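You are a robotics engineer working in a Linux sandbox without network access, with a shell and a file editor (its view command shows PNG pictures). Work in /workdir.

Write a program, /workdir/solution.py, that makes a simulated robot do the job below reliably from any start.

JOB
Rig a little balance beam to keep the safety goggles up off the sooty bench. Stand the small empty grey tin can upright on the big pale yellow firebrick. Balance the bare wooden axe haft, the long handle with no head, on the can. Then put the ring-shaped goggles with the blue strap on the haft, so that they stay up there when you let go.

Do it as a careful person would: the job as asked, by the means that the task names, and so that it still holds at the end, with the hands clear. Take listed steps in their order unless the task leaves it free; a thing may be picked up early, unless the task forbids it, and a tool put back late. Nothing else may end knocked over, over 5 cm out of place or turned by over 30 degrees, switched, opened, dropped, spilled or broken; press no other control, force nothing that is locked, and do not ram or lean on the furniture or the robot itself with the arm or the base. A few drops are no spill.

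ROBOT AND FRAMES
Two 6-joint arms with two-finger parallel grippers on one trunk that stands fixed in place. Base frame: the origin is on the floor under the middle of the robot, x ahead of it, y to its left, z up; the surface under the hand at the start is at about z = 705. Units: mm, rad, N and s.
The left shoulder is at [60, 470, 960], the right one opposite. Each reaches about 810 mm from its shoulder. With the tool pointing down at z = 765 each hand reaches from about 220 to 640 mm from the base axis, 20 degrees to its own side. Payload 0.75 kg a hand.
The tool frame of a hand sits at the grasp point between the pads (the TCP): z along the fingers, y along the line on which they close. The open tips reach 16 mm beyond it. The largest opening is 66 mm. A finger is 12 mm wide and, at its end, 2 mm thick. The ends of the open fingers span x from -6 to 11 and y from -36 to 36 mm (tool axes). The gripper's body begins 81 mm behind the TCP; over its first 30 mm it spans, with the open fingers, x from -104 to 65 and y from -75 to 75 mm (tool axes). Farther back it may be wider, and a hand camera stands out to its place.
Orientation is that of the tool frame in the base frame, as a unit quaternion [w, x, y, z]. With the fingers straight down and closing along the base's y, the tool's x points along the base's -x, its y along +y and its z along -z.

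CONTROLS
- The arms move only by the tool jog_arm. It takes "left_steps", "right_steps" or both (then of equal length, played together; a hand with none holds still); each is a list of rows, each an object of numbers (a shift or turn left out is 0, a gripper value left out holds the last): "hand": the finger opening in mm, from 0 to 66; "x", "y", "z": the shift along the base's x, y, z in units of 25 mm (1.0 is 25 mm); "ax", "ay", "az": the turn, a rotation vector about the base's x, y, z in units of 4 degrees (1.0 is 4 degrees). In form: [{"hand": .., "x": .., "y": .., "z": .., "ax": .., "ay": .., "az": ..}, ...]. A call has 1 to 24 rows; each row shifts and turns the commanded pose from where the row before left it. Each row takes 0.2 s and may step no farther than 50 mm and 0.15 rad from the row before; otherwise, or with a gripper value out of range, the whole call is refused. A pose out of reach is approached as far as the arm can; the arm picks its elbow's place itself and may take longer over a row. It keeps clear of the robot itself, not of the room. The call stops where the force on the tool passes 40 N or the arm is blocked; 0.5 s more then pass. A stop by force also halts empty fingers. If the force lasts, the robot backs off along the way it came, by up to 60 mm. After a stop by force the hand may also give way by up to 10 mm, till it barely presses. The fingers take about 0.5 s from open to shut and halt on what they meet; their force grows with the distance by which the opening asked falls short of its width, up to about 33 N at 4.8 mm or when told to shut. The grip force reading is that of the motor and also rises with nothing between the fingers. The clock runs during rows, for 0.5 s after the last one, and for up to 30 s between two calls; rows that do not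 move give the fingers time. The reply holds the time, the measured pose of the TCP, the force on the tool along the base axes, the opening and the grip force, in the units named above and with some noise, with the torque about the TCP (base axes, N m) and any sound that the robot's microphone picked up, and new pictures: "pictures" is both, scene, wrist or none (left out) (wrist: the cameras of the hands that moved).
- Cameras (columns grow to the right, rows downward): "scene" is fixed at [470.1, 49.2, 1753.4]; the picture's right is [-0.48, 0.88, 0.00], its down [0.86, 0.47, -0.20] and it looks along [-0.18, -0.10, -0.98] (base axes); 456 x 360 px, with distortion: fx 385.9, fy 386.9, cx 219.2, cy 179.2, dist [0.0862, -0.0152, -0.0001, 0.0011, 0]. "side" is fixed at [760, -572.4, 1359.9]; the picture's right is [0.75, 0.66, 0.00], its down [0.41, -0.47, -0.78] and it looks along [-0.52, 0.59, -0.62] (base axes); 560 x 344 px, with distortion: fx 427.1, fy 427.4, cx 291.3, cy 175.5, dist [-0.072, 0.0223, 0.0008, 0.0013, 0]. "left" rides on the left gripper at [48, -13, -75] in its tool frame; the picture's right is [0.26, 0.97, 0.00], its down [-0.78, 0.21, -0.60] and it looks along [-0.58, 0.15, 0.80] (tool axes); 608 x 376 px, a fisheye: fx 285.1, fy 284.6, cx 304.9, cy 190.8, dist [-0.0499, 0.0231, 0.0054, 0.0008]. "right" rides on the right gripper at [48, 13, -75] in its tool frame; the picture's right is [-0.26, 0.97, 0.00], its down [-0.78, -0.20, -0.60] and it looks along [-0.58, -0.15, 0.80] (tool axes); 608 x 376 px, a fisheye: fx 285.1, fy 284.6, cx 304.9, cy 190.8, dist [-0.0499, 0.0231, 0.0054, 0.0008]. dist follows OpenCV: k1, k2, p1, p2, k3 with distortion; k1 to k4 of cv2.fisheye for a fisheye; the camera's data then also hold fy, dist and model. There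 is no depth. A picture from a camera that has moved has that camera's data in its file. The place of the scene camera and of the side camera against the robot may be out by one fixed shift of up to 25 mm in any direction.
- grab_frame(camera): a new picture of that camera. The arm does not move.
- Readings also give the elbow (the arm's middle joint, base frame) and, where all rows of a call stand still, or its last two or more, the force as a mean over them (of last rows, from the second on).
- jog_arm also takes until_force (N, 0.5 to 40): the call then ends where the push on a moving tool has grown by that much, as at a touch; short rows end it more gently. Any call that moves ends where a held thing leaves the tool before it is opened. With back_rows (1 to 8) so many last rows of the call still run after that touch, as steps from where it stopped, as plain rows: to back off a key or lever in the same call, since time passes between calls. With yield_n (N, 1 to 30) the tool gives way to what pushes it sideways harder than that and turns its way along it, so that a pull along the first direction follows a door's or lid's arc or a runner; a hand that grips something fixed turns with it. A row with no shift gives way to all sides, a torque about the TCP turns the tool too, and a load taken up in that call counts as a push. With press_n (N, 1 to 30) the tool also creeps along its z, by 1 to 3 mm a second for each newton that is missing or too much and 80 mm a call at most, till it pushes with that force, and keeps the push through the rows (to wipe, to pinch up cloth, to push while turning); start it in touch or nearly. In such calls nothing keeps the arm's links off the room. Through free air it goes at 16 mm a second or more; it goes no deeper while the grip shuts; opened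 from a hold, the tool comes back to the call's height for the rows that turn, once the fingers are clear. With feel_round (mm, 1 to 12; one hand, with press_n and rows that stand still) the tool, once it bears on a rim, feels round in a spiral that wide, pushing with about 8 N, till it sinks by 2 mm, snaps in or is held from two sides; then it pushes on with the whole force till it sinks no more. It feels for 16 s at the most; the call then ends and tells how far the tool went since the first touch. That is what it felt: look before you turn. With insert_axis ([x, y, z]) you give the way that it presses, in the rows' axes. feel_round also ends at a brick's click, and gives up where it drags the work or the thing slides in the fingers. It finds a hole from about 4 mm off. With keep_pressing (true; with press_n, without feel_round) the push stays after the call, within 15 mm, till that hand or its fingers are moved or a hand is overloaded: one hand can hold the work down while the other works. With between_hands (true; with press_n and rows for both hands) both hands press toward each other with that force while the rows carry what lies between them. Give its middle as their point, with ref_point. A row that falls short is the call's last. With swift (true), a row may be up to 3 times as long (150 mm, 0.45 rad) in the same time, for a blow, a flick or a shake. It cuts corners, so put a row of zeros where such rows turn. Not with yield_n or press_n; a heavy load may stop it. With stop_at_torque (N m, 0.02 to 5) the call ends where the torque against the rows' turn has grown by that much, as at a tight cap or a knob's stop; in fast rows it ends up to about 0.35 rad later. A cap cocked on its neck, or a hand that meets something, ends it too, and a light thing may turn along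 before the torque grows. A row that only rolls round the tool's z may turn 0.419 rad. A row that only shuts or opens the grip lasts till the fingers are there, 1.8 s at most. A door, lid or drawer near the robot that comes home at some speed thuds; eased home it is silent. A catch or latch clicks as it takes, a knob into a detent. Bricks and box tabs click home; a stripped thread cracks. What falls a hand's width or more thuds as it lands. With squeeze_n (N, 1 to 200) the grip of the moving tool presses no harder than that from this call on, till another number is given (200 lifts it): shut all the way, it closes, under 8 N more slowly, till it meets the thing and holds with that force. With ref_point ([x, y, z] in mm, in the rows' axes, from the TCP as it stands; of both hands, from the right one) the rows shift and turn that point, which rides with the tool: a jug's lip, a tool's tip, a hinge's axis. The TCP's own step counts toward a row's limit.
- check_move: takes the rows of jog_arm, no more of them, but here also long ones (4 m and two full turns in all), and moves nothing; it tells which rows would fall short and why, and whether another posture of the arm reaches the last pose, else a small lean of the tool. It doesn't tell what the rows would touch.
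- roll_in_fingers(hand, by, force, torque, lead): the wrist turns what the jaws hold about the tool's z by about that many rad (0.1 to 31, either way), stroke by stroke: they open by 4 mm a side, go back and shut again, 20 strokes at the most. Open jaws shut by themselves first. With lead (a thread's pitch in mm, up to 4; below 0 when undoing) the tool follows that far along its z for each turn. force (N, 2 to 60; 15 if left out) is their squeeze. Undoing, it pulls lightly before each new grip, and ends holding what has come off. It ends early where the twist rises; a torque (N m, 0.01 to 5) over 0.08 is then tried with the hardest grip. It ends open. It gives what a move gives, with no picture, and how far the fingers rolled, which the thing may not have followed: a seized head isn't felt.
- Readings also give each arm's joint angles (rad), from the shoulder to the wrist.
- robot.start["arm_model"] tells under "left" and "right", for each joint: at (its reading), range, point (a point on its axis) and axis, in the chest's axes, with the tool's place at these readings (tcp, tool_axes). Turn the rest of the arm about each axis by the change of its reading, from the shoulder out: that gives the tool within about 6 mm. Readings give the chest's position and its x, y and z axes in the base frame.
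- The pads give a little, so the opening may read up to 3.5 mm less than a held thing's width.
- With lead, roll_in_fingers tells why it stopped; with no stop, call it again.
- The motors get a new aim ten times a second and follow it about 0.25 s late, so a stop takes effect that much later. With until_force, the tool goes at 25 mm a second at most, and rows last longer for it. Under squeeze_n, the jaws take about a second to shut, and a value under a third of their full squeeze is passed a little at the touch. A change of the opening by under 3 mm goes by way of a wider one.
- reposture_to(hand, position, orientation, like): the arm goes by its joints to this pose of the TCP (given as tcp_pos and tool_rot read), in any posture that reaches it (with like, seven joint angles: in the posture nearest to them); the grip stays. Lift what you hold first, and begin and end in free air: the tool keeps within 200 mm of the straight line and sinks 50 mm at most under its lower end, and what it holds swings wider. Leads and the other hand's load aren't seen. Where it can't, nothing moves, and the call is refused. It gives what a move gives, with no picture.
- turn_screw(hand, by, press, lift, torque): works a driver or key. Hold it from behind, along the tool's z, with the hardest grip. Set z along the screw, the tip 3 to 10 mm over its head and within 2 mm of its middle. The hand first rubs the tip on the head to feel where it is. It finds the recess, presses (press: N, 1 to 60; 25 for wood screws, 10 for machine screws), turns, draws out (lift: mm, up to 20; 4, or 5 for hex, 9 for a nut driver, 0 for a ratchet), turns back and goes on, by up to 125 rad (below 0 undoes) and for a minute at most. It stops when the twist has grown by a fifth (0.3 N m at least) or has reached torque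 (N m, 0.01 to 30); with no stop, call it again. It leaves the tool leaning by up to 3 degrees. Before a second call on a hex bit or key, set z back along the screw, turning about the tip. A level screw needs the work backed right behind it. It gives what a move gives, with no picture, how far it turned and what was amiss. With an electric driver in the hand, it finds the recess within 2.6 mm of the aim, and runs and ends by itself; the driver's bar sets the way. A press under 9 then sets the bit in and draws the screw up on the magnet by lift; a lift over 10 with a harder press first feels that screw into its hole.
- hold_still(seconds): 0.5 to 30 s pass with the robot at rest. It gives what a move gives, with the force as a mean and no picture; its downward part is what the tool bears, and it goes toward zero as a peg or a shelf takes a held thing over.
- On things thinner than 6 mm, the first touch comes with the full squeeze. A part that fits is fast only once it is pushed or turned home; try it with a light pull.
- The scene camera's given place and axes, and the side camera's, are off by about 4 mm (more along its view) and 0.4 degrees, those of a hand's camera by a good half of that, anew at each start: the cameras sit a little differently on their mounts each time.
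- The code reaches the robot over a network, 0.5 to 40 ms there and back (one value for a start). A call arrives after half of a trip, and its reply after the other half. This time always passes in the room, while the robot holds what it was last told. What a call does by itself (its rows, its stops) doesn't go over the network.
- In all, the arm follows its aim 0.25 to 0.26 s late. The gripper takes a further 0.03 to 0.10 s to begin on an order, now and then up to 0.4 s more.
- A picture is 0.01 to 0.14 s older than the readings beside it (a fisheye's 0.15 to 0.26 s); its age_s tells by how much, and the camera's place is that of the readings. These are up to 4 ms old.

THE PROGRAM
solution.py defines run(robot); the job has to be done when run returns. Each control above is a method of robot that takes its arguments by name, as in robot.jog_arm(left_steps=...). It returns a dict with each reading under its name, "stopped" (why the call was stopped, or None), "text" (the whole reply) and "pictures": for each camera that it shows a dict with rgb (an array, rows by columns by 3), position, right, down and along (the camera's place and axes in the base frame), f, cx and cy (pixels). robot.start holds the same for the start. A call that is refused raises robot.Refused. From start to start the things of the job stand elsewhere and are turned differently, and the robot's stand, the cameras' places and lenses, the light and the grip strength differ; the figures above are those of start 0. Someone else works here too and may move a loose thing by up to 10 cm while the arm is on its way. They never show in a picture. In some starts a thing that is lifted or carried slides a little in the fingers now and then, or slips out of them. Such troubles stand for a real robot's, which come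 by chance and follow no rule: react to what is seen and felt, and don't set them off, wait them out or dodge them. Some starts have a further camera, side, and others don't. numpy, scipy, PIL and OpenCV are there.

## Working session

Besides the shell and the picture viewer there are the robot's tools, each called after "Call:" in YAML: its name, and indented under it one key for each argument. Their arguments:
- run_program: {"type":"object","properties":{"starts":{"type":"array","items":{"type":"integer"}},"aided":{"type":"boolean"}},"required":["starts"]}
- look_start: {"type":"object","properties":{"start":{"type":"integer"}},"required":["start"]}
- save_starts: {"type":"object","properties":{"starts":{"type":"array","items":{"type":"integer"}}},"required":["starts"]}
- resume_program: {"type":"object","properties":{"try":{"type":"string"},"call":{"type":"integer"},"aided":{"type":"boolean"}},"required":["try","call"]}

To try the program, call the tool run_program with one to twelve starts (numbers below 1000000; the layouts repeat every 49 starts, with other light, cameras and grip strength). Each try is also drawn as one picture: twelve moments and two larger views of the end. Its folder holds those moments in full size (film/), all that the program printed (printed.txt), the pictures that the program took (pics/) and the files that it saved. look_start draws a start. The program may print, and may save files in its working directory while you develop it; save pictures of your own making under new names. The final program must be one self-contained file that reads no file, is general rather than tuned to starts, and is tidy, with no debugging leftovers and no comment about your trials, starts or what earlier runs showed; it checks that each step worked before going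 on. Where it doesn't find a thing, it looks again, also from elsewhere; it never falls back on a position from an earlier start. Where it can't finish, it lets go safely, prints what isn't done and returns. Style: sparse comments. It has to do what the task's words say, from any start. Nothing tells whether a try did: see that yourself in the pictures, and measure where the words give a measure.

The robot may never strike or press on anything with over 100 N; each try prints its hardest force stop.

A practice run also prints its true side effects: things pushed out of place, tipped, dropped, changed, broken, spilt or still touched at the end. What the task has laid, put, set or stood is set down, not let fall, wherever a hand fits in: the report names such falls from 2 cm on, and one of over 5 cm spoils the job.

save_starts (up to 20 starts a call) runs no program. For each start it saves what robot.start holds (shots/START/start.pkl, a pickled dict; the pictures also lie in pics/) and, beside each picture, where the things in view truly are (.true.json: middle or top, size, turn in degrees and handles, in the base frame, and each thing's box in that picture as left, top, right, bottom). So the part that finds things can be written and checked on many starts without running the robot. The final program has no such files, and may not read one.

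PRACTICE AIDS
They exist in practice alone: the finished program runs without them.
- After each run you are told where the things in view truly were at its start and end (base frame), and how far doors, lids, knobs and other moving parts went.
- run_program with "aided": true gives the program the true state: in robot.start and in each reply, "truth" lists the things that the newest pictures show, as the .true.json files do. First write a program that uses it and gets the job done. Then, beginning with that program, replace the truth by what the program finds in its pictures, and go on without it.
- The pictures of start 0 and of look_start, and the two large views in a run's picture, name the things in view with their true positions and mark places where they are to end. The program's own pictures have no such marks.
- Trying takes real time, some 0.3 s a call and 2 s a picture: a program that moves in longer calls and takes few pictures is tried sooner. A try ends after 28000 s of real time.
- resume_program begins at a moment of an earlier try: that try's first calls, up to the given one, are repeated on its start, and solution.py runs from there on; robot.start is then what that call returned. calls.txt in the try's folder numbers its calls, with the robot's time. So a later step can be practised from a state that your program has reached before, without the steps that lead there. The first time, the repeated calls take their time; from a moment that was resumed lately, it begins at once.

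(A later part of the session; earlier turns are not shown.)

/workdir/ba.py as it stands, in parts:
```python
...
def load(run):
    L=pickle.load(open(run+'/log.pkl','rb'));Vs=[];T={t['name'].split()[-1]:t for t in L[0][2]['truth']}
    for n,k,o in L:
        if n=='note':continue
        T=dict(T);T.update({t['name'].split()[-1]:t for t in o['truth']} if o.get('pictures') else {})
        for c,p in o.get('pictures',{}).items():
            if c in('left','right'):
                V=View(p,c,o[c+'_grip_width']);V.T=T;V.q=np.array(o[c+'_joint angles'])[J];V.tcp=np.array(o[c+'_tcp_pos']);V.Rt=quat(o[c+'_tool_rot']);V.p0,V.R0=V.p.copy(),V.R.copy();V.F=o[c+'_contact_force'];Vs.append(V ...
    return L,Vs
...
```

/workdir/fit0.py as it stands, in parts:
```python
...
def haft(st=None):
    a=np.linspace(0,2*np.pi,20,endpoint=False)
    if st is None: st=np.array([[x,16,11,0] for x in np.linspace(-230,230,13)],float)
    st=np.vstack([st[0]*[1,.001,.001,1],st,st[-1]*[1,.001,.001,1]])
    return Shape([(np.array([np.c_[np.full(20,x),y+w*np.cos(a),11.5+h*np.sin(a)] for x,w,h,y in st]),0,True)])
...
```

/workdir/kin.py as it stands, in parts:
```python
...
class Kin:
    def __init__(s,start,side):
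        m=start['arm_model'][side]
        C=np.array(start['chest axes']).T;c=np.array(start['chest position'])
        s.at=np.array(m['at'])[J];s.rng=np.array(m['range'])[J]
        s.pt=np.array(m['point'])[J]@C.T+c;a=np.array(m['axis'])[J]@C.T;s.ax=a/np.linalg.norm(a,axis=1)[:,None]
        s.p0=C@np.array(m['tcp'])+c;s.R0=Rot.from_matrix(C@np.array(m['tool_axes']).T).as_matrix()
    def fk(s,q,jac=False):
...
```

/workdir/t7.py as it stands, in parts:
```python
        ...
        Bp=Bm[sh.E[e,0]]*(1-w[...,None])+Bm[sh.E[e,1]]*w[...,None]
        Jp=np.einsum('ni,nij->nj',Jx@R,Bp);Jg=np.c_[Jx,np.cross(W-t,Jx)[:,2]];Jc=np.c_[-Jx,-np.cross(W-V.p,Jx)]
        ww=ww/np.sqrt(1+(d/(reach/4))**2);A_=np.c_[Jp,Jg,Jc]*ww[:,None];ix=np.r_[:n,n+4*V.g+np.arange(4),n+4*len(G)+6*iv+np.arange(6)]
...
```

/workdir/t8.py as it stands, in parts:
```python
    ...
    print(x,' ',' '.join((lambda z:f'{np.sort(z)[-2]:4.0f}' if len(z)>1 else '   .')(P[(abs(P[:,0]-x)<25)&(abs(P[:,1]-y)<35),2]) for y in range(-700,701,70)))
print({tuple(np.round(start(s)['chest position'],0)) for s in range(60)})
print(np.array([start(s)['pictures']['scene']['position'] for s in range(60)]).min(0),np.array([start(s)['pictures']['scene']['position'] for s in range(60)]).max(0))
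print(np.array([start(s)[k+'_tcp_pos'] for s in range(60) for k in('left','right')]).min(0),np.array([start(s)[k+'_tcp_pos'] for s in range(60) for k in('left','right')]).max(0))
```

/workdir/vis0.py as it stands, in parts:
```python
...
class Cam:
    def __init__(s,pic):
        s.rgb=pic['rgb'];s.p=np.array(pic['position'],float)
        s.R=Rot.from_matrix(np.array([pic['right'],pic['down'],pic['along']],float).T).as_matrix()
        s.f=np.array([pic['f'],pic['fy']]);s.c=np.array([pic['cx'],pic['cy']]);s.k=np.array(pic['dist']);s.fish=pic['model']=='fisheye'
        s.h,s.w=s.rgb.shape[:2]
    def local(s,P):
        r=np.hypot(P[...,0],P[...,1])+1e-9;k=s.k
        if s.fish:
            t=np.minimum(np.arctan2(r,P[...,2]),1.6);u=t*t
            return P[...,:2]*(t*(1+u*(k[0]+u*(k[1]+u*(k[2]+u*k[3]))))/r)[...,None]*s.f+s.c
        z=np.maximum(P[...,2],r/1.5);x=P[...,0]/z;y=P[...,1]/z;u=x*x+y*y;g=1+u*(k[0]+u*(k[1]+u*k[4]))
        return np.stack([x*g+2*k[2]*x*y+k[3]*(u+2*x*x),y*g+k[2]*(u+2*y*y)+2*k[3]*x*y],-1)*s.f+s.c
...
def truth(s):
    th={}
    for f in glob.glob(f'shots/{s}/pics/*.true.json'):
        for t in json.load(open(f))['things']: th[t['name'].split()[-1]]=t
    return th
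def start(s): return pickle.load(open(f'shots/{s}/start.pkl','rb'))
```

View /workdir/v/a.png

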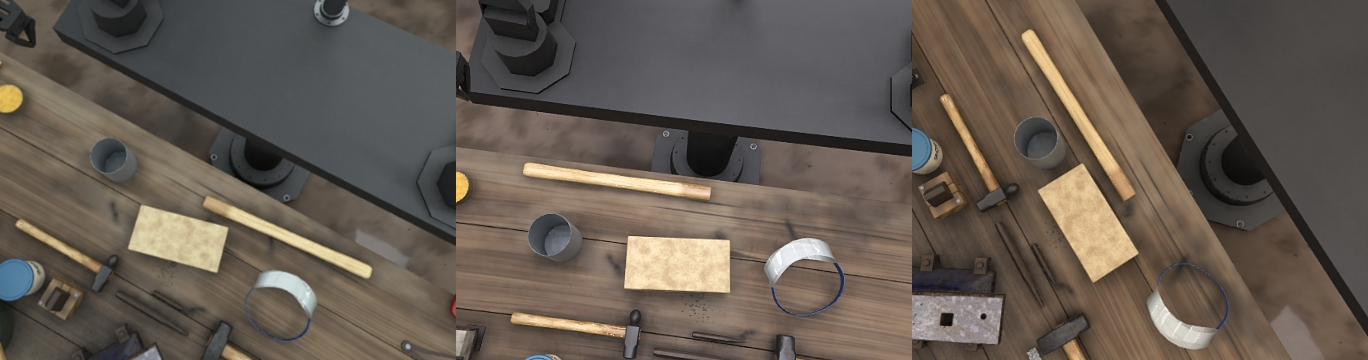

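```bash
mkdir -p /workdir/src && cd /workdir/src && cat > a_geom.py <<'E'
"""Stand the can on the firebrick, balance the axe haft on it and set the goggles on the haft.

The things are found by fitting their outlines to the pictures. The same fit calibrates the
arms and cameras as the job goes on. Units: mm and rad, base frame.
"""
import itertools

import cv2
import numpy as np
from scipy.interpolate import CubicSpline
from scipy.spatial.transform import Rotation

BENCH = 705.0
BRICK = np.array([230.0, 114.0, 64.0])
CAN_RADIUS, CAN_HEIGHT = 45.0, 120.0
HAFT_HALF, HAFT_HEIGHT = 230.0, 22.0
YELLOW, GREY, WHITE, BLUE = range(4)
SIDES = {'left': 1, 'right': -1}
UP = np.array([0.0, 0.0, 1.0])
DEG = np.pi / 180


class Trouble(Exception):
    """A step did not work out."""


# ---------------------------------------------------------------- geometry

def rot(v):
    return cv2.Rodrigues(np.asarray(v, float))[0]


def rotvec(R):
    return Rotation.from_matrix(R).as_rotvec()


def wrap(a):
    return (a + np.pi) % (2 * np.pi) - np.pi


def flat(angle):
    return np.array([np.cos(angle), np.sin(angle), 0.0])


def bearing(v):
    return np.arctan2(v[1], v[0])


def lever(p):
    """Takes a twist about p to the same twist about the origin."""
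    M = np.eye(6)
    M[:3, 3:] = np.cross(np.eye(3), p)
    return M


class Pose:
    def __init__(self, p=(0, 0, 0), R=np.eye(3)):
        self.p, self.R = np.array(p, float), np.array(R, float)

    def __matmul__(self, other):
        return Pose(self(other.p), self.R @ other.R)

    def __call__(self, points):
        return np.asarray(points, float) @ self.R.T + self.p

    def inv(self):
        return Pose(-self.p @ self.R, self.R.T)

    def shifted(self, d):
        return Pose(self.p + d, self.R)

    def nudged(self, twist):
        return Pose(self.p + twist[:3], rot(twist[3:]) @ self.R)

    def twist_to(self, other):
        return np.r_[other.p - self.p, rotvec(other.R @ self.R.T)]

    def tilt(self):
        return np.arccos(np.clip(self.R[2, 2], -1, 1))

    def yaw(self):
        return bearing(self.R[:, 0])


def level(p, yaw=0.0):
    return Pose(p, rot(yaw * UP))


def hand_pose(p, heading, lean):
    """Fingers down and leaning toward the heading; they close level, across it."""
    return Pose(p, rot(heading * UP) @ rot([0, -lean, 0]) @ np.diag([-1.0, 1.0, -1.0]))


def heading_of(hand):
    return bearing(hand.R[:, 1]) - np.pi / 2


def pick(image, uv):
    i = np.rint(uv).astype(int)
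    return image[np.clip(i[..., 1], 0, image.shape[0] - 1), np.clip(i[..., 0], 0, image.shape[1] - 1)]


def sample(image, uv):
    uv = uv.astype(np.float32)
    return cv2.remap(image, uv[..., 0], uv[..., 1], cv2.INTER_LINEAR, borderMode=cv2.BORDER_REPLICATE)


def sigmoid(x):
    return 1 / (1 + np.exp(-np.clip(x, -30, 30)))


# ---------------------------------------------------------------- shapes

class Mesh:
    """Quads from (grid of points, colour, closed) parts."""

    def __init__(self, *parts):
        points, faces, colours = [], [], []
        for grid, colour, closed in parts:
            index = np.arange(grid[..., 0].size).reshape(grid.shape[:2]) + sum(map(len, points))
            if closed:
                index = np.c_[index, index[:, 0]]
            quads = np.dstack([index[:-1, :-1], index[1:, :-1], index[1:, 1:], index[:-1, 1:]]).reshape(-1, 4)
            points.append(grid.reshape(-1, 3))
            faces.append(quads)
            colours += [colour] * len(quads)
        self.points, self.faces, self.colours = np.vstack(points), np.vstack(faces), np.array(colours)
        beside = {}
        for i, face in enumerate(self.faces):
            for ends in zip(face, np.roll(face, 1)):
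                beside.setdefault(tuple(sorted(ends)), []).append(i)
        self.edges = np.array(list(beside))
        self.beside = np.array([(f[0], f[-1]) for f in beside.values()])
        quads = self.points[self.faces]
        self.middles = quads.mean(1)
        self.normals = np.cross(quads[:, 2] - quads[:, 0], quads[:, 3] - quads[:, 1])

    def depth(self, picture, pose):
        """Distance per pixel; the pose is in the camera's frame."""
        image = np.full(picture.blind.shape, np.inf, np.float32)
        uv = np.rint(picture.project(pose(self.points)) * 16).astype(np.int32)
        middles = pose(self.middles)
        far = np.linalg.norm(middles, axis=1)
        for i in np.argsort(-far):
            if middles[i, 2] > 0:
                cv2.fillConvexPoly(image, uv[self.faces[i]], float(far[i]), shift=4)
        return image

    def outline(self, picture, pose):
        """Points on the outline, their outward directions in the picture, and their colours."""
        uv = picture.project(pose(self.points))
        cover = np.zeros(2 * np.array(picture.blind.shape), np.uint8)
        for quad in np.rint((2 * uv + 0.5) * 16).astype(np.int32)[self.faces[pose(self.middles)[:, 2] > 0]]:
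            cv2.fillConvexPoly(cover, quad, 1, shift=4)
        front = np.sum(self.normals * (pose.inv().p - self.middles), 1) > 0
        a, b = self.beside.T
        edge = np.flatnonzero((a == b) | (front[a] != front[b]))
        run = uv[self.edges[edge, 1]] - uv[self.edges[edge, 0]]
        length = np.hypot(*run.T) + 1e-9
        ends = np.cumsum(length)
        at = np.arange(0, ends[-1], np.clip(ends[-1] / 250, 2, 6))
        j = np.searchsorted(ends, at)
        edge, part = edge[j], ((ends[j] - at) / length[j])[:, None]
        X = self.points[self.edges[edge, 0]] * part + self.points[self.edges[edge, 1]] * (1 - part)
        u, n = picture.project(pose(X)), (run[j] / length[j, None])[:, ::-1] * [1, -1]
        ahead, behind = pick(cover, 2 * (u + 1.2 * n) + 0.5), pick(cover, 2 * (u - 1.2 * n) + 0.5)
        inward = np.sum((picture.project(pose(0.99 * X + 0.01 * self.middles[a[edge]])) - u) * n, 1) > 0
        n[np.where(ahead == behind, inward, ahead > behind)] *= -1
        keep = (ahead + behind < 2) & (pose(X)[:, 2] > 0)
        return X[keep], n[keep], self.colours[a[edge]][keep]


def circle(count):
    a = np.linspace(0, 2 * np.pi, count, endpoint=False)
    return np.c_[np.cos(a), np.sin(a)]


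def stack(ring, layers):
    return np.array([np.c_[ring * scale, np.full(len(ring), z)] for scale, z in layers])


def brick_mesh(whole):
    corners = np.array([[1, 1], [-1, 1], [-1, -1], [1, -1], [1, 1]]) * BRICK[:2] / 2
    ring = np.vstack([np.linspace(a, b, 8, endpoint=False) for a, b in zip(corners, corners[1:])])
    top = [(scale, BRICK[2]) for scale in (1, 0.75, 0.5, 0.25, 0.001)]
    return Mesh((stack(ring, [(1, 0), (1, 21), (1, 42)] * whole + top), YELLOW, True))


def can_mesh():
    wall = [(1, z) for z in np.linspace(0, CAN_HEIGHT, 7)]
    return Mesh((stack(CAN_RADIUS * circle(40), [(0.001, 0), *wall, (0.5, CAN_HEIGHT), (0.001, CAN_HEIGHT)]), GREY, True))


def haft_mesh():
    x = np.r_[-HAFT_HALF, np.linspace(-HAFT_HALF, HAFT_HALF, 24), HAFT_HALF]
    width = np.interp(np.abs(x), [40, 120, 190, 215, 230], [15.2, 16, 17.3, 17.2, 15.5])
    height = np.interp(np.abs(x), [120, 230], [10.6, 9.3])
    width[[0, -1]] = height[[0, -1]] = 0.01
    ring = circle(20)
    return Mesh((np.array([np.c_[np.full(20, a), w * ring[:, 0], 11.3 + h * ring[:, 1]]
                           for a, w, h in zip(x, width, height)]), YELLOW, True))


def goggles_mesh():
    """The frame lies toward -y, its nose notch down; the strap sinks toward +y."""
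    half = np.array([(0, 75.2), (24.5, 74.8), (49, 72), (66.5, 64.3), (75, 50), (75, 33.5), (69.5, 16.5),
                     (56, 5.5), (40.5, 3.4), (27, 11), (14.5, 18.8), (0, 22.3)])
    loop = np.vstack([half, half[-2::-1] * [-1, 1]])
    x, z = CubicSpline(np.arange(len(loop)), loop, bc_type='periodic')(np.arange(0, len(loop) - 1, 0.5)).T
    frame = np.array([np.c_[x, 0.0056 * x * x + y, z] for y in (-80.3, -59.8, -39.3)])
    half = np.array([(76.5, -6.2, 27), (80.8, 18.4, 22), (75.7, 41.4, 14.8), (58.2, 62, 6.2), (32.4, 74.3, 1), (0, 77.8, 0)])
    arc = np.vstack([half, half[-2::-1] * [-1, 1, 1]])
    arc = CubicSpline(np.arange(len(arc)), arc)(np.linspace(0, len(arc) - 1, 31))
    return Mesh((frame, WHITE, True), (np.array([arc, arc + 20.3 * UP]), BLUE, False))


SOLIDS = {'brick': brick_mesh(True), 'can': can_mesh(), 'haft': haft_mesh(), 'goggles': goggles_mesh()}
# The brick's shaded sides look like the bench, so only its top is traced.
TRACED = dict(SOLIDS, brick=brick_mesh(False))
THINGS = list(SOLIDS)


def finger_sections(width):
    """Corners of each finger's cross sections from tip to root, in tool axes."""
    sections = [(16, (-4, 10), 3), (-25, (-10, 16), 23), (-45, (-14, 24), 42), (-81, (-22, 27), 44)]
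    return np.array([[[(x, side * (width / 2 + y), z) for x in xs for y in (0, thick)]
                      for z, xs, thick in sections] for side in (-1, 1)], float)


def finger_points(width, count=6):
    sections = finger_sections(width)
    return np.linspace(sections[:, :-1], sections[:, 1:], count, axis=2)


BODY_POINTS = np.array(list(itertools.product(np.linspace(-104, 65, 9), np.linspace(-75, 75, 9), (-81, -111))))


def hand_points(width):
    return np.vstack([finger_points(width).reshape(-1, 3), BODY_POINTS])


E
cat > b_pic.py <<'E'
# ---------------------------------------------------------------- pictures

class Picture:
    """One picture with its lens, its blind parts and how well each pixel fits each colour."""

    def __init__(self, name, data, arm=None, bench_colour=None):
        self.name, self.rgb = name, np.asarray(data['rgb'], np.float32)
        axes = np.array([data['right'], data['down'], data['along']], float).T
        self.given = Pose(data['position'], Rotation.from_matrix(axes).as_matrix())
        self.focal = np.array([data['f'], data.get('fy', data['f'])], float)
        self.centre = np.array([data['cx'], data['cy']], float)
        self.fisheye = data.get('model') == 'fisheye'
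        self.dist = np.r_[data.get('dist', []), np.zeros(5)]
        self.blind = np.ones(self.rgb.shape[:2], np.uint8)
        self.blind[2:-2, 2:-2] = 0
        if arm:
            self.hide_fingers(arm)
        log = np.log(cv2.GaussianBlur(self.rgb, (0, 0), 0.6) + 12)
        self.bench_colour = self.find_bench_colour(log) if bench_colour is None else bench_colour
        if self.bench_colour is not None:
            log = log - self.bench_colour
        r, g, b = np.moveaxis(log, -1, 0)
        light, cool, green = g, b - r, g - (r + b) / 2
        self.tones = np.dstack([light, 1.6 * cool, 3 * green])
        pale = sigmoid((cool - 0.17) / 0.05)
        self.chance = np.dstack([sigmoid((light + 4 * green - 0.45) / 0.12) * sigmoid((0.33 - cool) / 0.06),
                                 pale * sigmoid((0.7 - cool) / 0.08) * sigmoid((0.5 - light) / 0.1),
                                 pale * sigmoid((0.7 - cool) / 0.08) * sigmoid((light - 0.05) / 0.12),
                                 sigmoid((cool - 0.5) / 0.12)]).astype(np.float32)

    def project(self, P):
        """Pixels of points given in the camera's frame."""
        k, r = self.dist, np.hypot(P[..., 0], P[..., 1]) + 1e-9
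        if self.fisheye:
            t = np.minimum(np.arctan2(r, P[..., 2]), 1.6)
            s = t * t
            xy = P[..., :2] * (t * (1 + s * (k[0] + s * (k[1] + s * (k[2] + s * k[3])))) / r)[..., None]
        else:
            z = np.maximum(P[..., 2], r / 1.5)
            x, y = P[..., 0] / z, P[..., 1] / z
            s = x * x + y * y
            g = 1 + s * (k[0] + s * (k[1] + s * k[4]))
            xy = np.stack([x * g + 2 * k[2] * x * y + k[3] * (s + 2 * x * x),
                           y * g + k[2] * (s + 2 * y * y) + 2 * k[3] * x * y], -1)
        return xy * self.focal + self.centre

    def hide_fingers(self, arm):
        to_camera = self.given.inv() @ arm.read
        fingers = finger_points(arm.width, 9)
        fingers[:, 1:, :, 1::2, 1] *= np.linspace(1, 1.5, 18).reshape(2, 9, 1)
        cover = np.zeros_like(self.blind)
        for piece in fingers.reshape(6, -1, 3):
            cv2.fillConvexPoly(cover, cv2.convexHull(self.project(to_camera(piece)).astype(np.int32)), 1)
        rows, columns = np.indices(cover.shape)
        cover[np.hypot(columns - self.centre[0], rows - self.centre[1]) > 1.07 * self.focal[0]] = 1
        self.blind |= cv2.dilate(cover, np.ones((9, 9), np.uint8))

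    def find_bench_colour(self, log):
        spots = np.array(list(itertools.product(range(320, 620, 10), range(-600, 600, 10), [BENCH])))
        uv = self.project(self.given.inv()(spots))
        colours = pick(log, uv[pick(self.blind, uv) == 0])
        if len(colours) < 300:
            return None
        warmth = colours[:, 0] - colours[:, 2]
        return np.median(colours[warmth >= np.percentile(warmth, 35)], 0)

    def edges(self, uv, normals, colours, reach):
        """Along each normal: how far off the thing's edge lies, and how sure that is."""
        steps = np.arange(-reach - 3, reach + 3.1, 0.5)
        line, rows = uv[:, None] + steps[:, None] * normals[:, None], np.arange(len(uv))
        tones, rgb, blind = sample(self.tones, line), sample(self.rgb, line), pick(self.blind, line)
        chance = sample(self.chance, line)[rows, :, colours]
        jump = np.linalg.norm(tones[:, 8:-4] - tones[:, 4:-8], axis=2)
        inside = (chance[:, :-12] + chance[:, 2:-10] + chance[:, 4:-8]) / 3
        inside = np.where(colours[:, None] == BLUE, np.maximum(inside, chance[:, 4:-8]), inside)
        outside = (chance[:, 12:] + chance[:, 10:-2] + chance[:, 8:-4]) / 3
        score = jump / (jump + 0.25) * (0.1 + inside) * (1.1 - outside) * (1 - (blind[:, :-12] | blind[:, 12:]))
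        steps = steps[6:-6]
        best = np.argmax(score * np.exp(-0.5 * (steps / reach) ** 2), 1)
        slope = np.linalg.norm(rgb[:, 8:-4] - rgb[:, 4:-8], axis=2)
        near = np.abs(np.arange(len(steps)) - best[:, None]) <= 2
        j = np.clip(np.argmax(slope * near, 1), 1, len(steps) - 2)
        a, b, c = slope[rows, j - 1], slope[rows, j], slope[rows, j + 1]
        fine = np.clip(0.25 * (c - a) / np.maximum(2 * b - a - c, 1e-3), -0.5, 0.5)
        return steps[j] + fine, np.clip(3 * score[rows, best] - 0.25, 0, 1)

    def candidates(self, camera, name, rest, count=5):
        """Likely poses on the bench of a thing that lies like `rest`."""
        cell, pad = 4.0, 66
        xs, ys = np.arange(220, 680, cell), np.arange(-680, 680, cell)
        gx, gy = np.meshgrid(xs[0] + cell * np.arange(-pad, len(xs) + pad),
                             ys[0] + cell * np.arange(-pad, len(ys) + pad), indexing='ij')
        to_camera, planes = camera.inv(), {}

        def plane(colour, z, inside):
            key = colour, 16 * round(z / 16), inside
            if key not in planes:
                uv = self.project(to_camera(np.dstack([gx, gy, np.full_like(gx, rest.p[2] + key[1])])))
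                chance = sample(np.ascontiguousarray(self.chance[..., colour]), uv)
                if colour == BLUE:
                    chance = cv2.dilate(chance, np.ones((3, 3), np.uint8))
                planes[key] = (chance - 0.5 if inside else -0.7 * chance) * (1 - pick(self.blind, uv))
            return planes[key]

        mesh = TRACED[name]
        some = np.linspace(0, len(mesh.middles) - 1, 47).astype(int)
        middles = mesh.middles @ rest.R.T
        marks = [(middles[i], mesh.colours[i], True) for i in some]
        body = (mesh.points @ rest.R.T)
        hull = cv2.convexHull(np.float32((body[:, None, :2] + 16 * circle(12)).reshape(-1, 2)))[:, 0]
        hull = np.vstack([hull, hull[:1]])
        run = np.r_[0, np.cumsum(np.hypot(*np.diff(hull, axis=0).T))]
        for at in np.linspace(0, run[-1], 47, endpoint=False):
            marks.append((np.array([*(np.interp(at, run, h) for h in hull.T), middles[:, 2].mean()]), mesh.colours[0], False))
        yaws = np.arange(0, 360 if name == 'goggles' else 180, 3 if name == 'haft' else 10) * DEG
        scores = np.zeros((len(yaws), len(xs), len(ys)), np.float32)
        for score, yaw in zip(scores, yaws):
            turn = rot(yaw * UP)
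            for X, colour, inside in marks:
                i, j = np.rint((turn @ X)[:2] / cell).astype(int) + pad
                score += plane(colour, X[2], inside)[i:i + len(xs), j:j + len(ys)]
        best, found = scores.max(0), []
        while len(found) < count and best.max() > 0:
            i, j = np.unravel_index(best.argmax(), best.shape)
            found.append(Pose([xs[i], ys[j], rest.p[2]], rot(yaws[scores[:, i, j].argmax()] * UP) @ rest.R))
            best[np.hypot(xs[:, None] - xs[i], ys - ys[j]) < 45] = 0
        return found


E
cat > c_arm.py <<'E'
# ---------------------------------------------------------------- arms

class Arm:
    """Kinematics and latest readings of one arm."""
    JOINTS = [0, 1, 3, 4, 5, 6]
    FRICTION = np.array([0.010, 0.014, 0.009, 0.016, 0.006, 0.016])

    def __init__(self, side, start):
        model = {key: np.array(value) for key, value in start['arm_model'][side].items()}
        chest = Pose(start['chest position'], np.array(start['chest axes']).T)
        self.side, self.sign = side, SIDES[side]
        self.zero, self.limits = model['at'][self.JOINTS], model['range'][self.JOINTS]
        self.pivots, self.axes = chest(model['point'][self.JOINTS]), model['axis'][self.JOINTS] @ chest.R.T
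        self.axes /= np.linalg.norm(self.axes, axis=1, keepdims=True)
        self.tip = Pose(chest(model['tcp']), Rotation.from_matrix(chest.R @ model['tool_axes'].T).as_matrix())
        self.shoulder = self.pivots[1]
        self.upper, self.fore, self.hand = np.linalg.norm(np.diff([*self.pivots[[1, 2, 4]], self.tip.p], axis=0), axis=1)
        self.play = np.zeros(6)
        self.take(start)

    def take(self, reply):
        w, x, y, z = reply[self.side + '_tool_rot']
        self.read = Pose(reply[self.side + '_tcp_pos'], Rotation.from_quat([x, y, z, w]).as_matrix())
        self.q = self.solve(self.read, np.array(reply[self.side + '_joint angles'])[self.JOINTS])[0]
        self.width = float(reply[self.side + '_grip_width'])
        self.force = np.array(reply[self.side + '_contact_force'])

    def chain(self, q):
        """The tool's pose, the joints' places and the Jacobian at the TCP."""
        link, pivots, axes = Pose(), [], []
        for pivot, axis, angle in zip(self.pivots, self.axes, q - self.zero):
            pivots.append(link(pivot))
            axes.append(link.R @ axis)
            turn = rot(axis * angle)
            link = link @ Pose(pivot - turn @ pivot, turn)
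        tool, pivots, axes = link @ self.tip, np.array(pivots), np.array(axes)
        return tool, pivots, np.vstack([np.cross(axes, tool.p - pivots).T, axes.T])

    def solve(self, goal, q):
        """Joint angles for a pose, from a guess, and how far they miss it."""
        scale = np.repeat([1.0, 200.0], 3)
        for _ in range(30):
            tool, _, J = self.chain(q)
            miss, J = tool.twist_to(goal) * scale, J * scale[:, None]
            if np.linalg.norm(miss) < 0.02:
                break
            step = np.linalg.solve(J.T @ J + 25 * np.eye(6), J.T @ miss)
            q = q + step * min(1, 0.3 / np.abs(step).max())
        return q, np.linalg.norm(miss)

    def room(self, hand):
        """The least margin, about in mm, to full stretch and to awkward wrist postures."""
        span = hand.p - self.hand * hand.R[:, 2] - self.shoulder
        far = np.linalg.norm(span)
        stretch = self.upper + self.fore - far
        if stretch < 1 or far < 150:
            return min(stretch, far - 150)
        pitch = np.arccos(span[2] / far) + np.arccos((self.fore ** 2 + far ** 2 - self.upper ** 2) / (2 * self.fore * far))
        x, y, z = hand.R[:, 2] @ rot(bearing(span) * UP) @ rot([0, pitch, 0])
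        bend, swivel = np.arccos(np.clip(z, -1, 1)), np.arctan2(y, x)
        roll = wrap(heading_of(hand) - bearing(span))
        return min(stretch, far - 240, 150 * (bend - 0.15), 150 * (2.1 - bend),
                   100 * (1.7 - abs(swivel)), 100 * (2.95 - abs(roll) - 0.5 * abs(swivel)))


E
cat > d_world.py <<'E'
# ---------------------------------------------------------------- what is known

def spread(shift, turn):
    return np.r_[np.broadcast_to(shift, 3), np.broadcast_to(turn, 3) * DEG]


class World:
    """A Kalman filter over the errors of arms and cameras and the poses of the things."""
    SLACK = spread(1.5, 0.15)

    def __init__(self, arms):
        self.arms, self.base, self.holder = arms, {}, {}
        names = [(side, part) for side in SIDES for part in ('joints', 'slack', 'mount')] + ['scene', 'side', 'bloom'] + THINGS
        self.at = {name: slice(6 * i, 6 * i + 6) for i, name in enumerate(names)}
        self.x, self.P = np.zeros(6 * len(names)), np.eye(6 * len(names))
        for side, arm in arms.items():
            self.forget((side, 'slack'), self.SLACK)
            self.forget((side, 'mount'), spread(2.2, 0.25))
            # The joint errors turn the hand by degrees but shift its tip by millimetres only.
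            J, i = arm.chain(arm.q)[2][:3] / 5, self.at[side, 'joints']
            self.P[i, i] = np.linalg.inv(np.diag((np.array([1.2, 1.5, 2, 3, 3, 3]) * DEG) ** -2.0) + J.T @ J)
        for camera in ('scene', 'side'):
            self.forget(camera, spread(14, 0.45))
        self.postures = {side: arm.read for side, arm in arms.items()}
        self.random = np.random.default_rng(0)

    def forget(self, key, deviation):
        i = self.at[key]
        self.x[i] = self.P[i] = self.P[:, i] = 0
        self.P[i, i] = np.diag(np.square(deviation))

    def loosen(self, key, deviation):
        i = self.at[key]
        self.P[i, i] += np.diag(np.square(deviation))

    def state(self):
        return self.x.copy(), self.P.copy(), dict(self.base), dict(self.holder)

    def restore(self, state):
        self.x, self.P, self.base, self.holder = (part.copy() for part in state)

    def put(self, name, pose, deviation, holder=None):
        """Start a thing's estimate anew; a held thing is kept in the frame of its hand."""
        self.holder[name] = holder
        self.base[name] = self.hand(holder).inv() @ pose if holder else pose
        self.forget(name, deviation)

    def lose(self, name):
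        self.base.pop(name, None)
        self.holder[name] = None

    def arms_moved(self):
        for side, arm in self.arms.items():
            twist, i = self.postures[side].twist_to(arm.read), self.at[side, 'slack']
            keep = np.exp(-np.linalg.norm(twist * np.repeat([1, 200], 3)) / 200)
            self.x[i] *= keep
            self.P[i] *= keep
            self.P[:, i] *= keep
            self.loosen((side, 'slack'), self.SLACK * np.sqrt(1 - keep ** 2))
            self.postures[side] = arm.read

    def hand(self, side, effect=False):
        """The hand's true pose and, if asked, how the state moves it."""
        arm = self.arms[side]
        tool, _, J = arm.chain(arm.q + self.x[self.at[side, 'joints']])
        tool = tool.nudged(self.x[self.at[side, 'slack']])
        if not effect:
            return tool
        A = np.zeros((6, len(self.x)))
        A[:, self.at[side, 'joints']], A[:, self.at[side, 'slack']] = lever(tool.p) @ J, lever(tool.p)
        return tool, A

    def carried(self, key, local, side):
        parent, A = self.hand(side, True) if side else (Pose(), np.zeros((6, len(self.x))))
        pose = parent @ local.nudged(self.x[self.at[key]])
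        A[:, self.at[key]] = lever(pose.p) @ np.kron(np.eye(2), parent.R)
        return pose, A

    def thing(self, name):
        return self.carried(name, self.base[name], self.holder[name])

    def pose(self, name):
        return self.thing(name)[0]

    def camera(self, picture):
        if picture.name in SIDES:
            return self.carried((picture.name, 'mount'), self.arms[picture.name].read.inv() @ picture.given, picture.name)
        return self.carried(picture.name, picture.given, None)

    def arm_depth(self, picture):
        """Distance per pixel to the arms."""
        image, to_camera = np.full(picture.blind.shape, np.inf, np.float32), self.camera(picture)[0].inv()
        for side, arm in self.arms.items():
            if side == picture.name:
                continue
            hand, pivots = self.hand(side), arm.chain(arm.q)[1]
            links = np.linspace(pivots[[1, 2, 4]], [*pivots[[2, 4]], hand([0, 0, -125])], 8).reshape(-1, 1, 3)
            pieces = list(links + 42 * np.array(list(itertools.product((-1, 0, 1), repeat=3))) / 1.2)
            pieces += [hand(BODY_POINTS * [1.15, 1, 1]), *hand(finger_points(arm.width)).reshape(6, -1, 3)]
            for piece in sorted(map(to_camera, pieces), key=lambda P: -np.linalg.norm(P.mean(0))):
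                if piece[:, 2].min() > 10:
                    cv2.fillConvexPoly(image, cv2.convexHull(picture.project(piece).astype(np.int32)),
                                       float(np.linalg.norm(piece.mean(0))))
        return image

    def fronts(self, picture, names):
        """For each thing, the distance per pixel to whatever may hide it."""
        to_camera, arms = self.camera(picture)[0].inv(), self.arm_depth(picture)
        depths = {name: SOLIDS[name].depth(picture, to_camera @ self.pose(name)) for name in self.base}
        return {name: cv2.erode(np.min([arms - 30] + [d for other, d in depths.items() if other != name], 0),
                                np.ones((5, 5), np.uint8)) for name in names}

    def trace(self, picture, names, fronts):
        """The visible outline points, and how each moves in the picture with the state."""
        camera, camera_effect = self.camera(picture)
        to_camera, parts = camera.inv(), []
        for k, name in enumerate(names):
            pose, effect = self.thing(name)
            X, normals, colours = TRACED[name].outline(picture, to_camera @ pose)
            X = pose(X)
            uv = picture.project(to_camera(X))
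            seen = (pick(picture.blind, uv) == 0) & (np.linalg.norm(X - camera.p, axis=1) < pick(fronts[name], uv) + 4)
            X, uv = X[seen], uv[seen]
            G = np.stack([picture.project(to_camera(X + 0.01 * e)) - uv for e in np.eye(3)], -1) / 0.01
            D = np.concatenate([G, np.cross(X[:, None], G)], -1) @ (effect - camera_effect)
            D[np.arange(len(X)), :, self.at['bloom'].start + colours[seen]] = normals[seen]
            uv = uv + normals[seen] * self.x[self.at['bloom']][colours[seen], None]
            parts.append((uv, normals[seen], colours[seen], D, np.full(len(X), k)))
        return [np.concatenate(part) for part in zip(*parts)]

    def rough_match(self, picture, uv, normals, colours, D):
        """A random search along the ways in which the outlines are least certain."""
        some = np.linspace(0, len(uv) - 1, min(len(uv), 200)).astype(int)
        uv, normals, colours, D = uv[some], normals[some], colours[some], D[some]
        _, sizes, ways = np.linalg.svd(D.reshape(2 * len(uv), -1), full_matrices=False)
        ways = ways[sizes > 1.5 * np.sqrt(len(uv))][:6]
        if not len(ways):
            return np.zeros(D.shape[-1])
        D, index = D @ ways.T, np.arange(len(uv))
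        tries = 1.2 * self.random.normal(size=(1500, len(ways)))
        tries[0] = 0
        for gap, jitter in ((5, 0.3), (4, 0.15), (3, 0.08), (2.5, 0.04), (2.5, 0)):
            moved = uv + np.einsum('nij,tj->tni', D, tries)
            inner = np.where(colours == BLUE, 1.0, gap)[:, None] * normals
            score = (pick(picture.chance, moved - inner) - pick(picture.chance, moved + gap * normals))[:, index, colours]
            score = np.sum(score * (1 - pick(picture.blind, moved + gap * normals)), 1) - 0.01 * len(uv) * np.sum(tries ** 2, 1)
            best = tries[np.argsort(-score)[:15]]
            tries = np.vstack([best, np.repeat(best, 25, 0) + jitter * self.random.normal(size=(375, len(ways)))])
        return best[0] @ ways

    def fit(self, picture, names):
        """Update on the outlines of these things. Gives each one's points in view and the share borne out."""
        self.forget('bloom', np.full(6, 0.4))
        result = {name: (0, 0.0) for name in names}
        if not names or picture.bench_colour is None:
            return result
        prior, root = self.x.copy(), np.linalg.cholesky(self.P + 1e-12 * np.eye(len(self.x)))
        fronts = self.fronts(picture, names)
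        uv, normals, colours, D, _ = self.trace(picture, names, fronts)
        if len(uv) < 12:
            return result
        z = self.rough_match(picture, uv, normals, colours, D @ root)
        for reach in (9, 6, 4, 3, 3):
            self.x = prior + root @ z
            if reach in (9, 4):
                fronts = self.fronts(picture, names)
            uv, normals, colours, D, owner = self.trace(picture, names, fronts)
            if len(uv) < 12:
                self.x = prior
                return result
            off, sure = picture.edges(uv, normals, colours, reach)
            J = np.einsum('ni,nij->nj', normals, D) @ root
            aim = off + J @ z
            for _ in range(4):
                weight = sure / (1 + ((aim - J @ z) / (reach / 4)) ** 2) / 1.5 ** 2
                H = np.eye(len(z)) + J.T @ (weight[:, None] * J)
                z = np.linalg.solve(H, J.T @ (weight * aim))
        self.x, self.P = prior + root @ z, root @ np.linalg.solve(H, root.T)
        good = (np.abs(aim - J @ z) < 1.5) * np.minimum(1, 2 * sure)
        return {name: (int(np.sum(owner == k)), float(good[owner == k].mean()) if np.any(owner == k) else 0.0)
                for k, name in enumerate(names)}

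    def observe(self, picture):
        """Update on all known things. Gives those that are seen and those that are missing from their place."""
        names, missing = [name for name in THINGS if name in self.base], []
        while True:
            before = self.state()
            result = self.fit(picture, names)
            weak = [name for name in names if result[name][0] and result[name][1] < 0.35]
            if not weak:
                return [name for name in names if result[name][0] >= 25], missing
            self.restore(before)
            worst = min(weak, key=lambda name: result[name][1])
            names.remove(worst)
            if result[worst][0] >= 40:
                missing.append(worst)

    def search(self, picture, name, rests=(level(BENCH * UP),)):
        """Look for a thing all over the bench."""
        before, best = self.state(), (0, None)
        if picture.bench_colour is None:
            return False
        for rest in rests:
            for pose in picture.candidates(self.camera(picture)[0], name, rest):
                self.put(name, pose, spread([25, 25, 0.5], [0.4, 0.4, 10]))
                count, share = self.fit(picture, [name])[name]
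                if count >= 40 and share > 0.5 and share * count ** 0.25 > best[0]:
                    best = share * count ** 0.25, self.state()
                self.restore(before)
        if best[1]:
            self.restore(best[1])
        return best[1] is not None


E
cd /workdir && cat > build.sh <<'E'
cat /workdir/src/[a-z]_*.py > /workdir/core.py
E
sh build.sh; cat > t9.py <<'E'
import sys,time,pickle,json,glob
from core import *
from vis0 import truth,start
np.set_printoptions(suppress=True,linewidth=200)
key={'brick':'firebrick','can':'can','haft':'haft','goggles':'goggles'}
for s in range(int(sys.argv[1]),int(sys.argv[2])):
    st=start(s);T=truth(s);arms={k:Arm(k,st) for k in SIDES};W=World(arms);t0=time.time()
    P={c:Picture(c,d,arms.get(c)) for c,d in st['pictures'].items()}
    o=f'{s:2d} '
    for n in THINGS:
        if not W.search(P['scene'],n): o+=f'[no {n}] ';W.search(P['side'],n)
    for c in['scene','side','left','right']:
        seen,miss=W.observe(P[c]);S=W.state();r=W.fit(P[c],[n for n in THINGS if n in W.base]);W.restore(S)
        o+=c[:2]+':'+','.join(f'{v[1]*10:.0f}' if v[0]>=25 else '-' for v in r.values())+(' MISS'+str(miss) if miss else '')+' '
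    for n in THINGS:
        if n in W.base:
            p=W.pose(n);t=T[key[n]];dy=np.degrees(wrap((p.yaw()-t['yaw']*DEG)*(1 if n=='goggles' else 2)))/(1 if n=='goggles' else 2)
            o+=f"|{p.p[0]-t['centre'][0]:5.1f}{p.p[1]-t['centre'][1]:5.1f}"+(f"{dy:5.1f}" if n!='can' else '')
    print(o,f'{time.time()-t0:.1f}s',flush=True)
E
export OMP_NUM_THREADS=1; python3 t9.py 0 8
```

```text
 0 [no can] sc:10,-,10,9 si:10,9,9,9 le:10,9,10,10 ri:10,9,10,9 |  2.4  1.4  0.1|  1.8  0.2|  0.9  4.2  0.3|  3.0  2.1 -0.0 5.1s
 1 sc:10,10,10,9 si:10,8,10,9 le:10,9,10,9 ri:10,8,10,9 |  3.5 -1.3  0.0|  4.6 -1.8|  3.4 -2.1  0.5|  2.7  0.2 -0.3 4.2s
 2 sc:10,8,10,7 si:10,9,10,9 le:10,7,10,9 ri:10,9,10,9 |  4.1 -2.1 -0.6|  4.4 -2.0|  2.7 -2.9 -0.2|  4.1 -1.2 -0.0 4.1s
 3 sc:10,10,10,9 si:10,10,10,9 le:9,9,10,9 ri:9,10,8,8 |  3.9 -1.1  0.3|  3.8 -1.1|  4.4 -0.1 -0.2|  5.1 -0.1  0.5 4.5s
 4 sc:10,9,10,9 si:10,10,10,9 le:8,10,10,10 ri:7,9,10,10 |  4.1 -0.5 -0.1|  5.4 -1.6|  3.1 -3.1 -0.2|  4.2  0.4 -0.0 5.0s
 5 sc:10,8,10,7 si:10,10,10,9 le:10,9,10,9 ri:10,10,-,9 | -1.7  1.1 -0.1| -0.9  1.6| -3.1  3.4  0.3| -2.6  2.8  0.1 4.6s
 6 sc:10,8,10,6 si:10,8,8,9 le:10,10,7,9 ri:9,9,8,- |  0.5  0.1  0.1|  0.5 -2.2| -0.2 36.8 -0.0|  1.0  0.8 -0.1 4.9s
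 7 sc:10,9,10,9 si:10,9,10,9 le:10,9,10,9 ri:10,9,-,7 |  1.1 -0.8  0.4|  1.8 -1.6|  0.5 -1.9 -0.4|  1.8  0.0  0.6 4.9s
```

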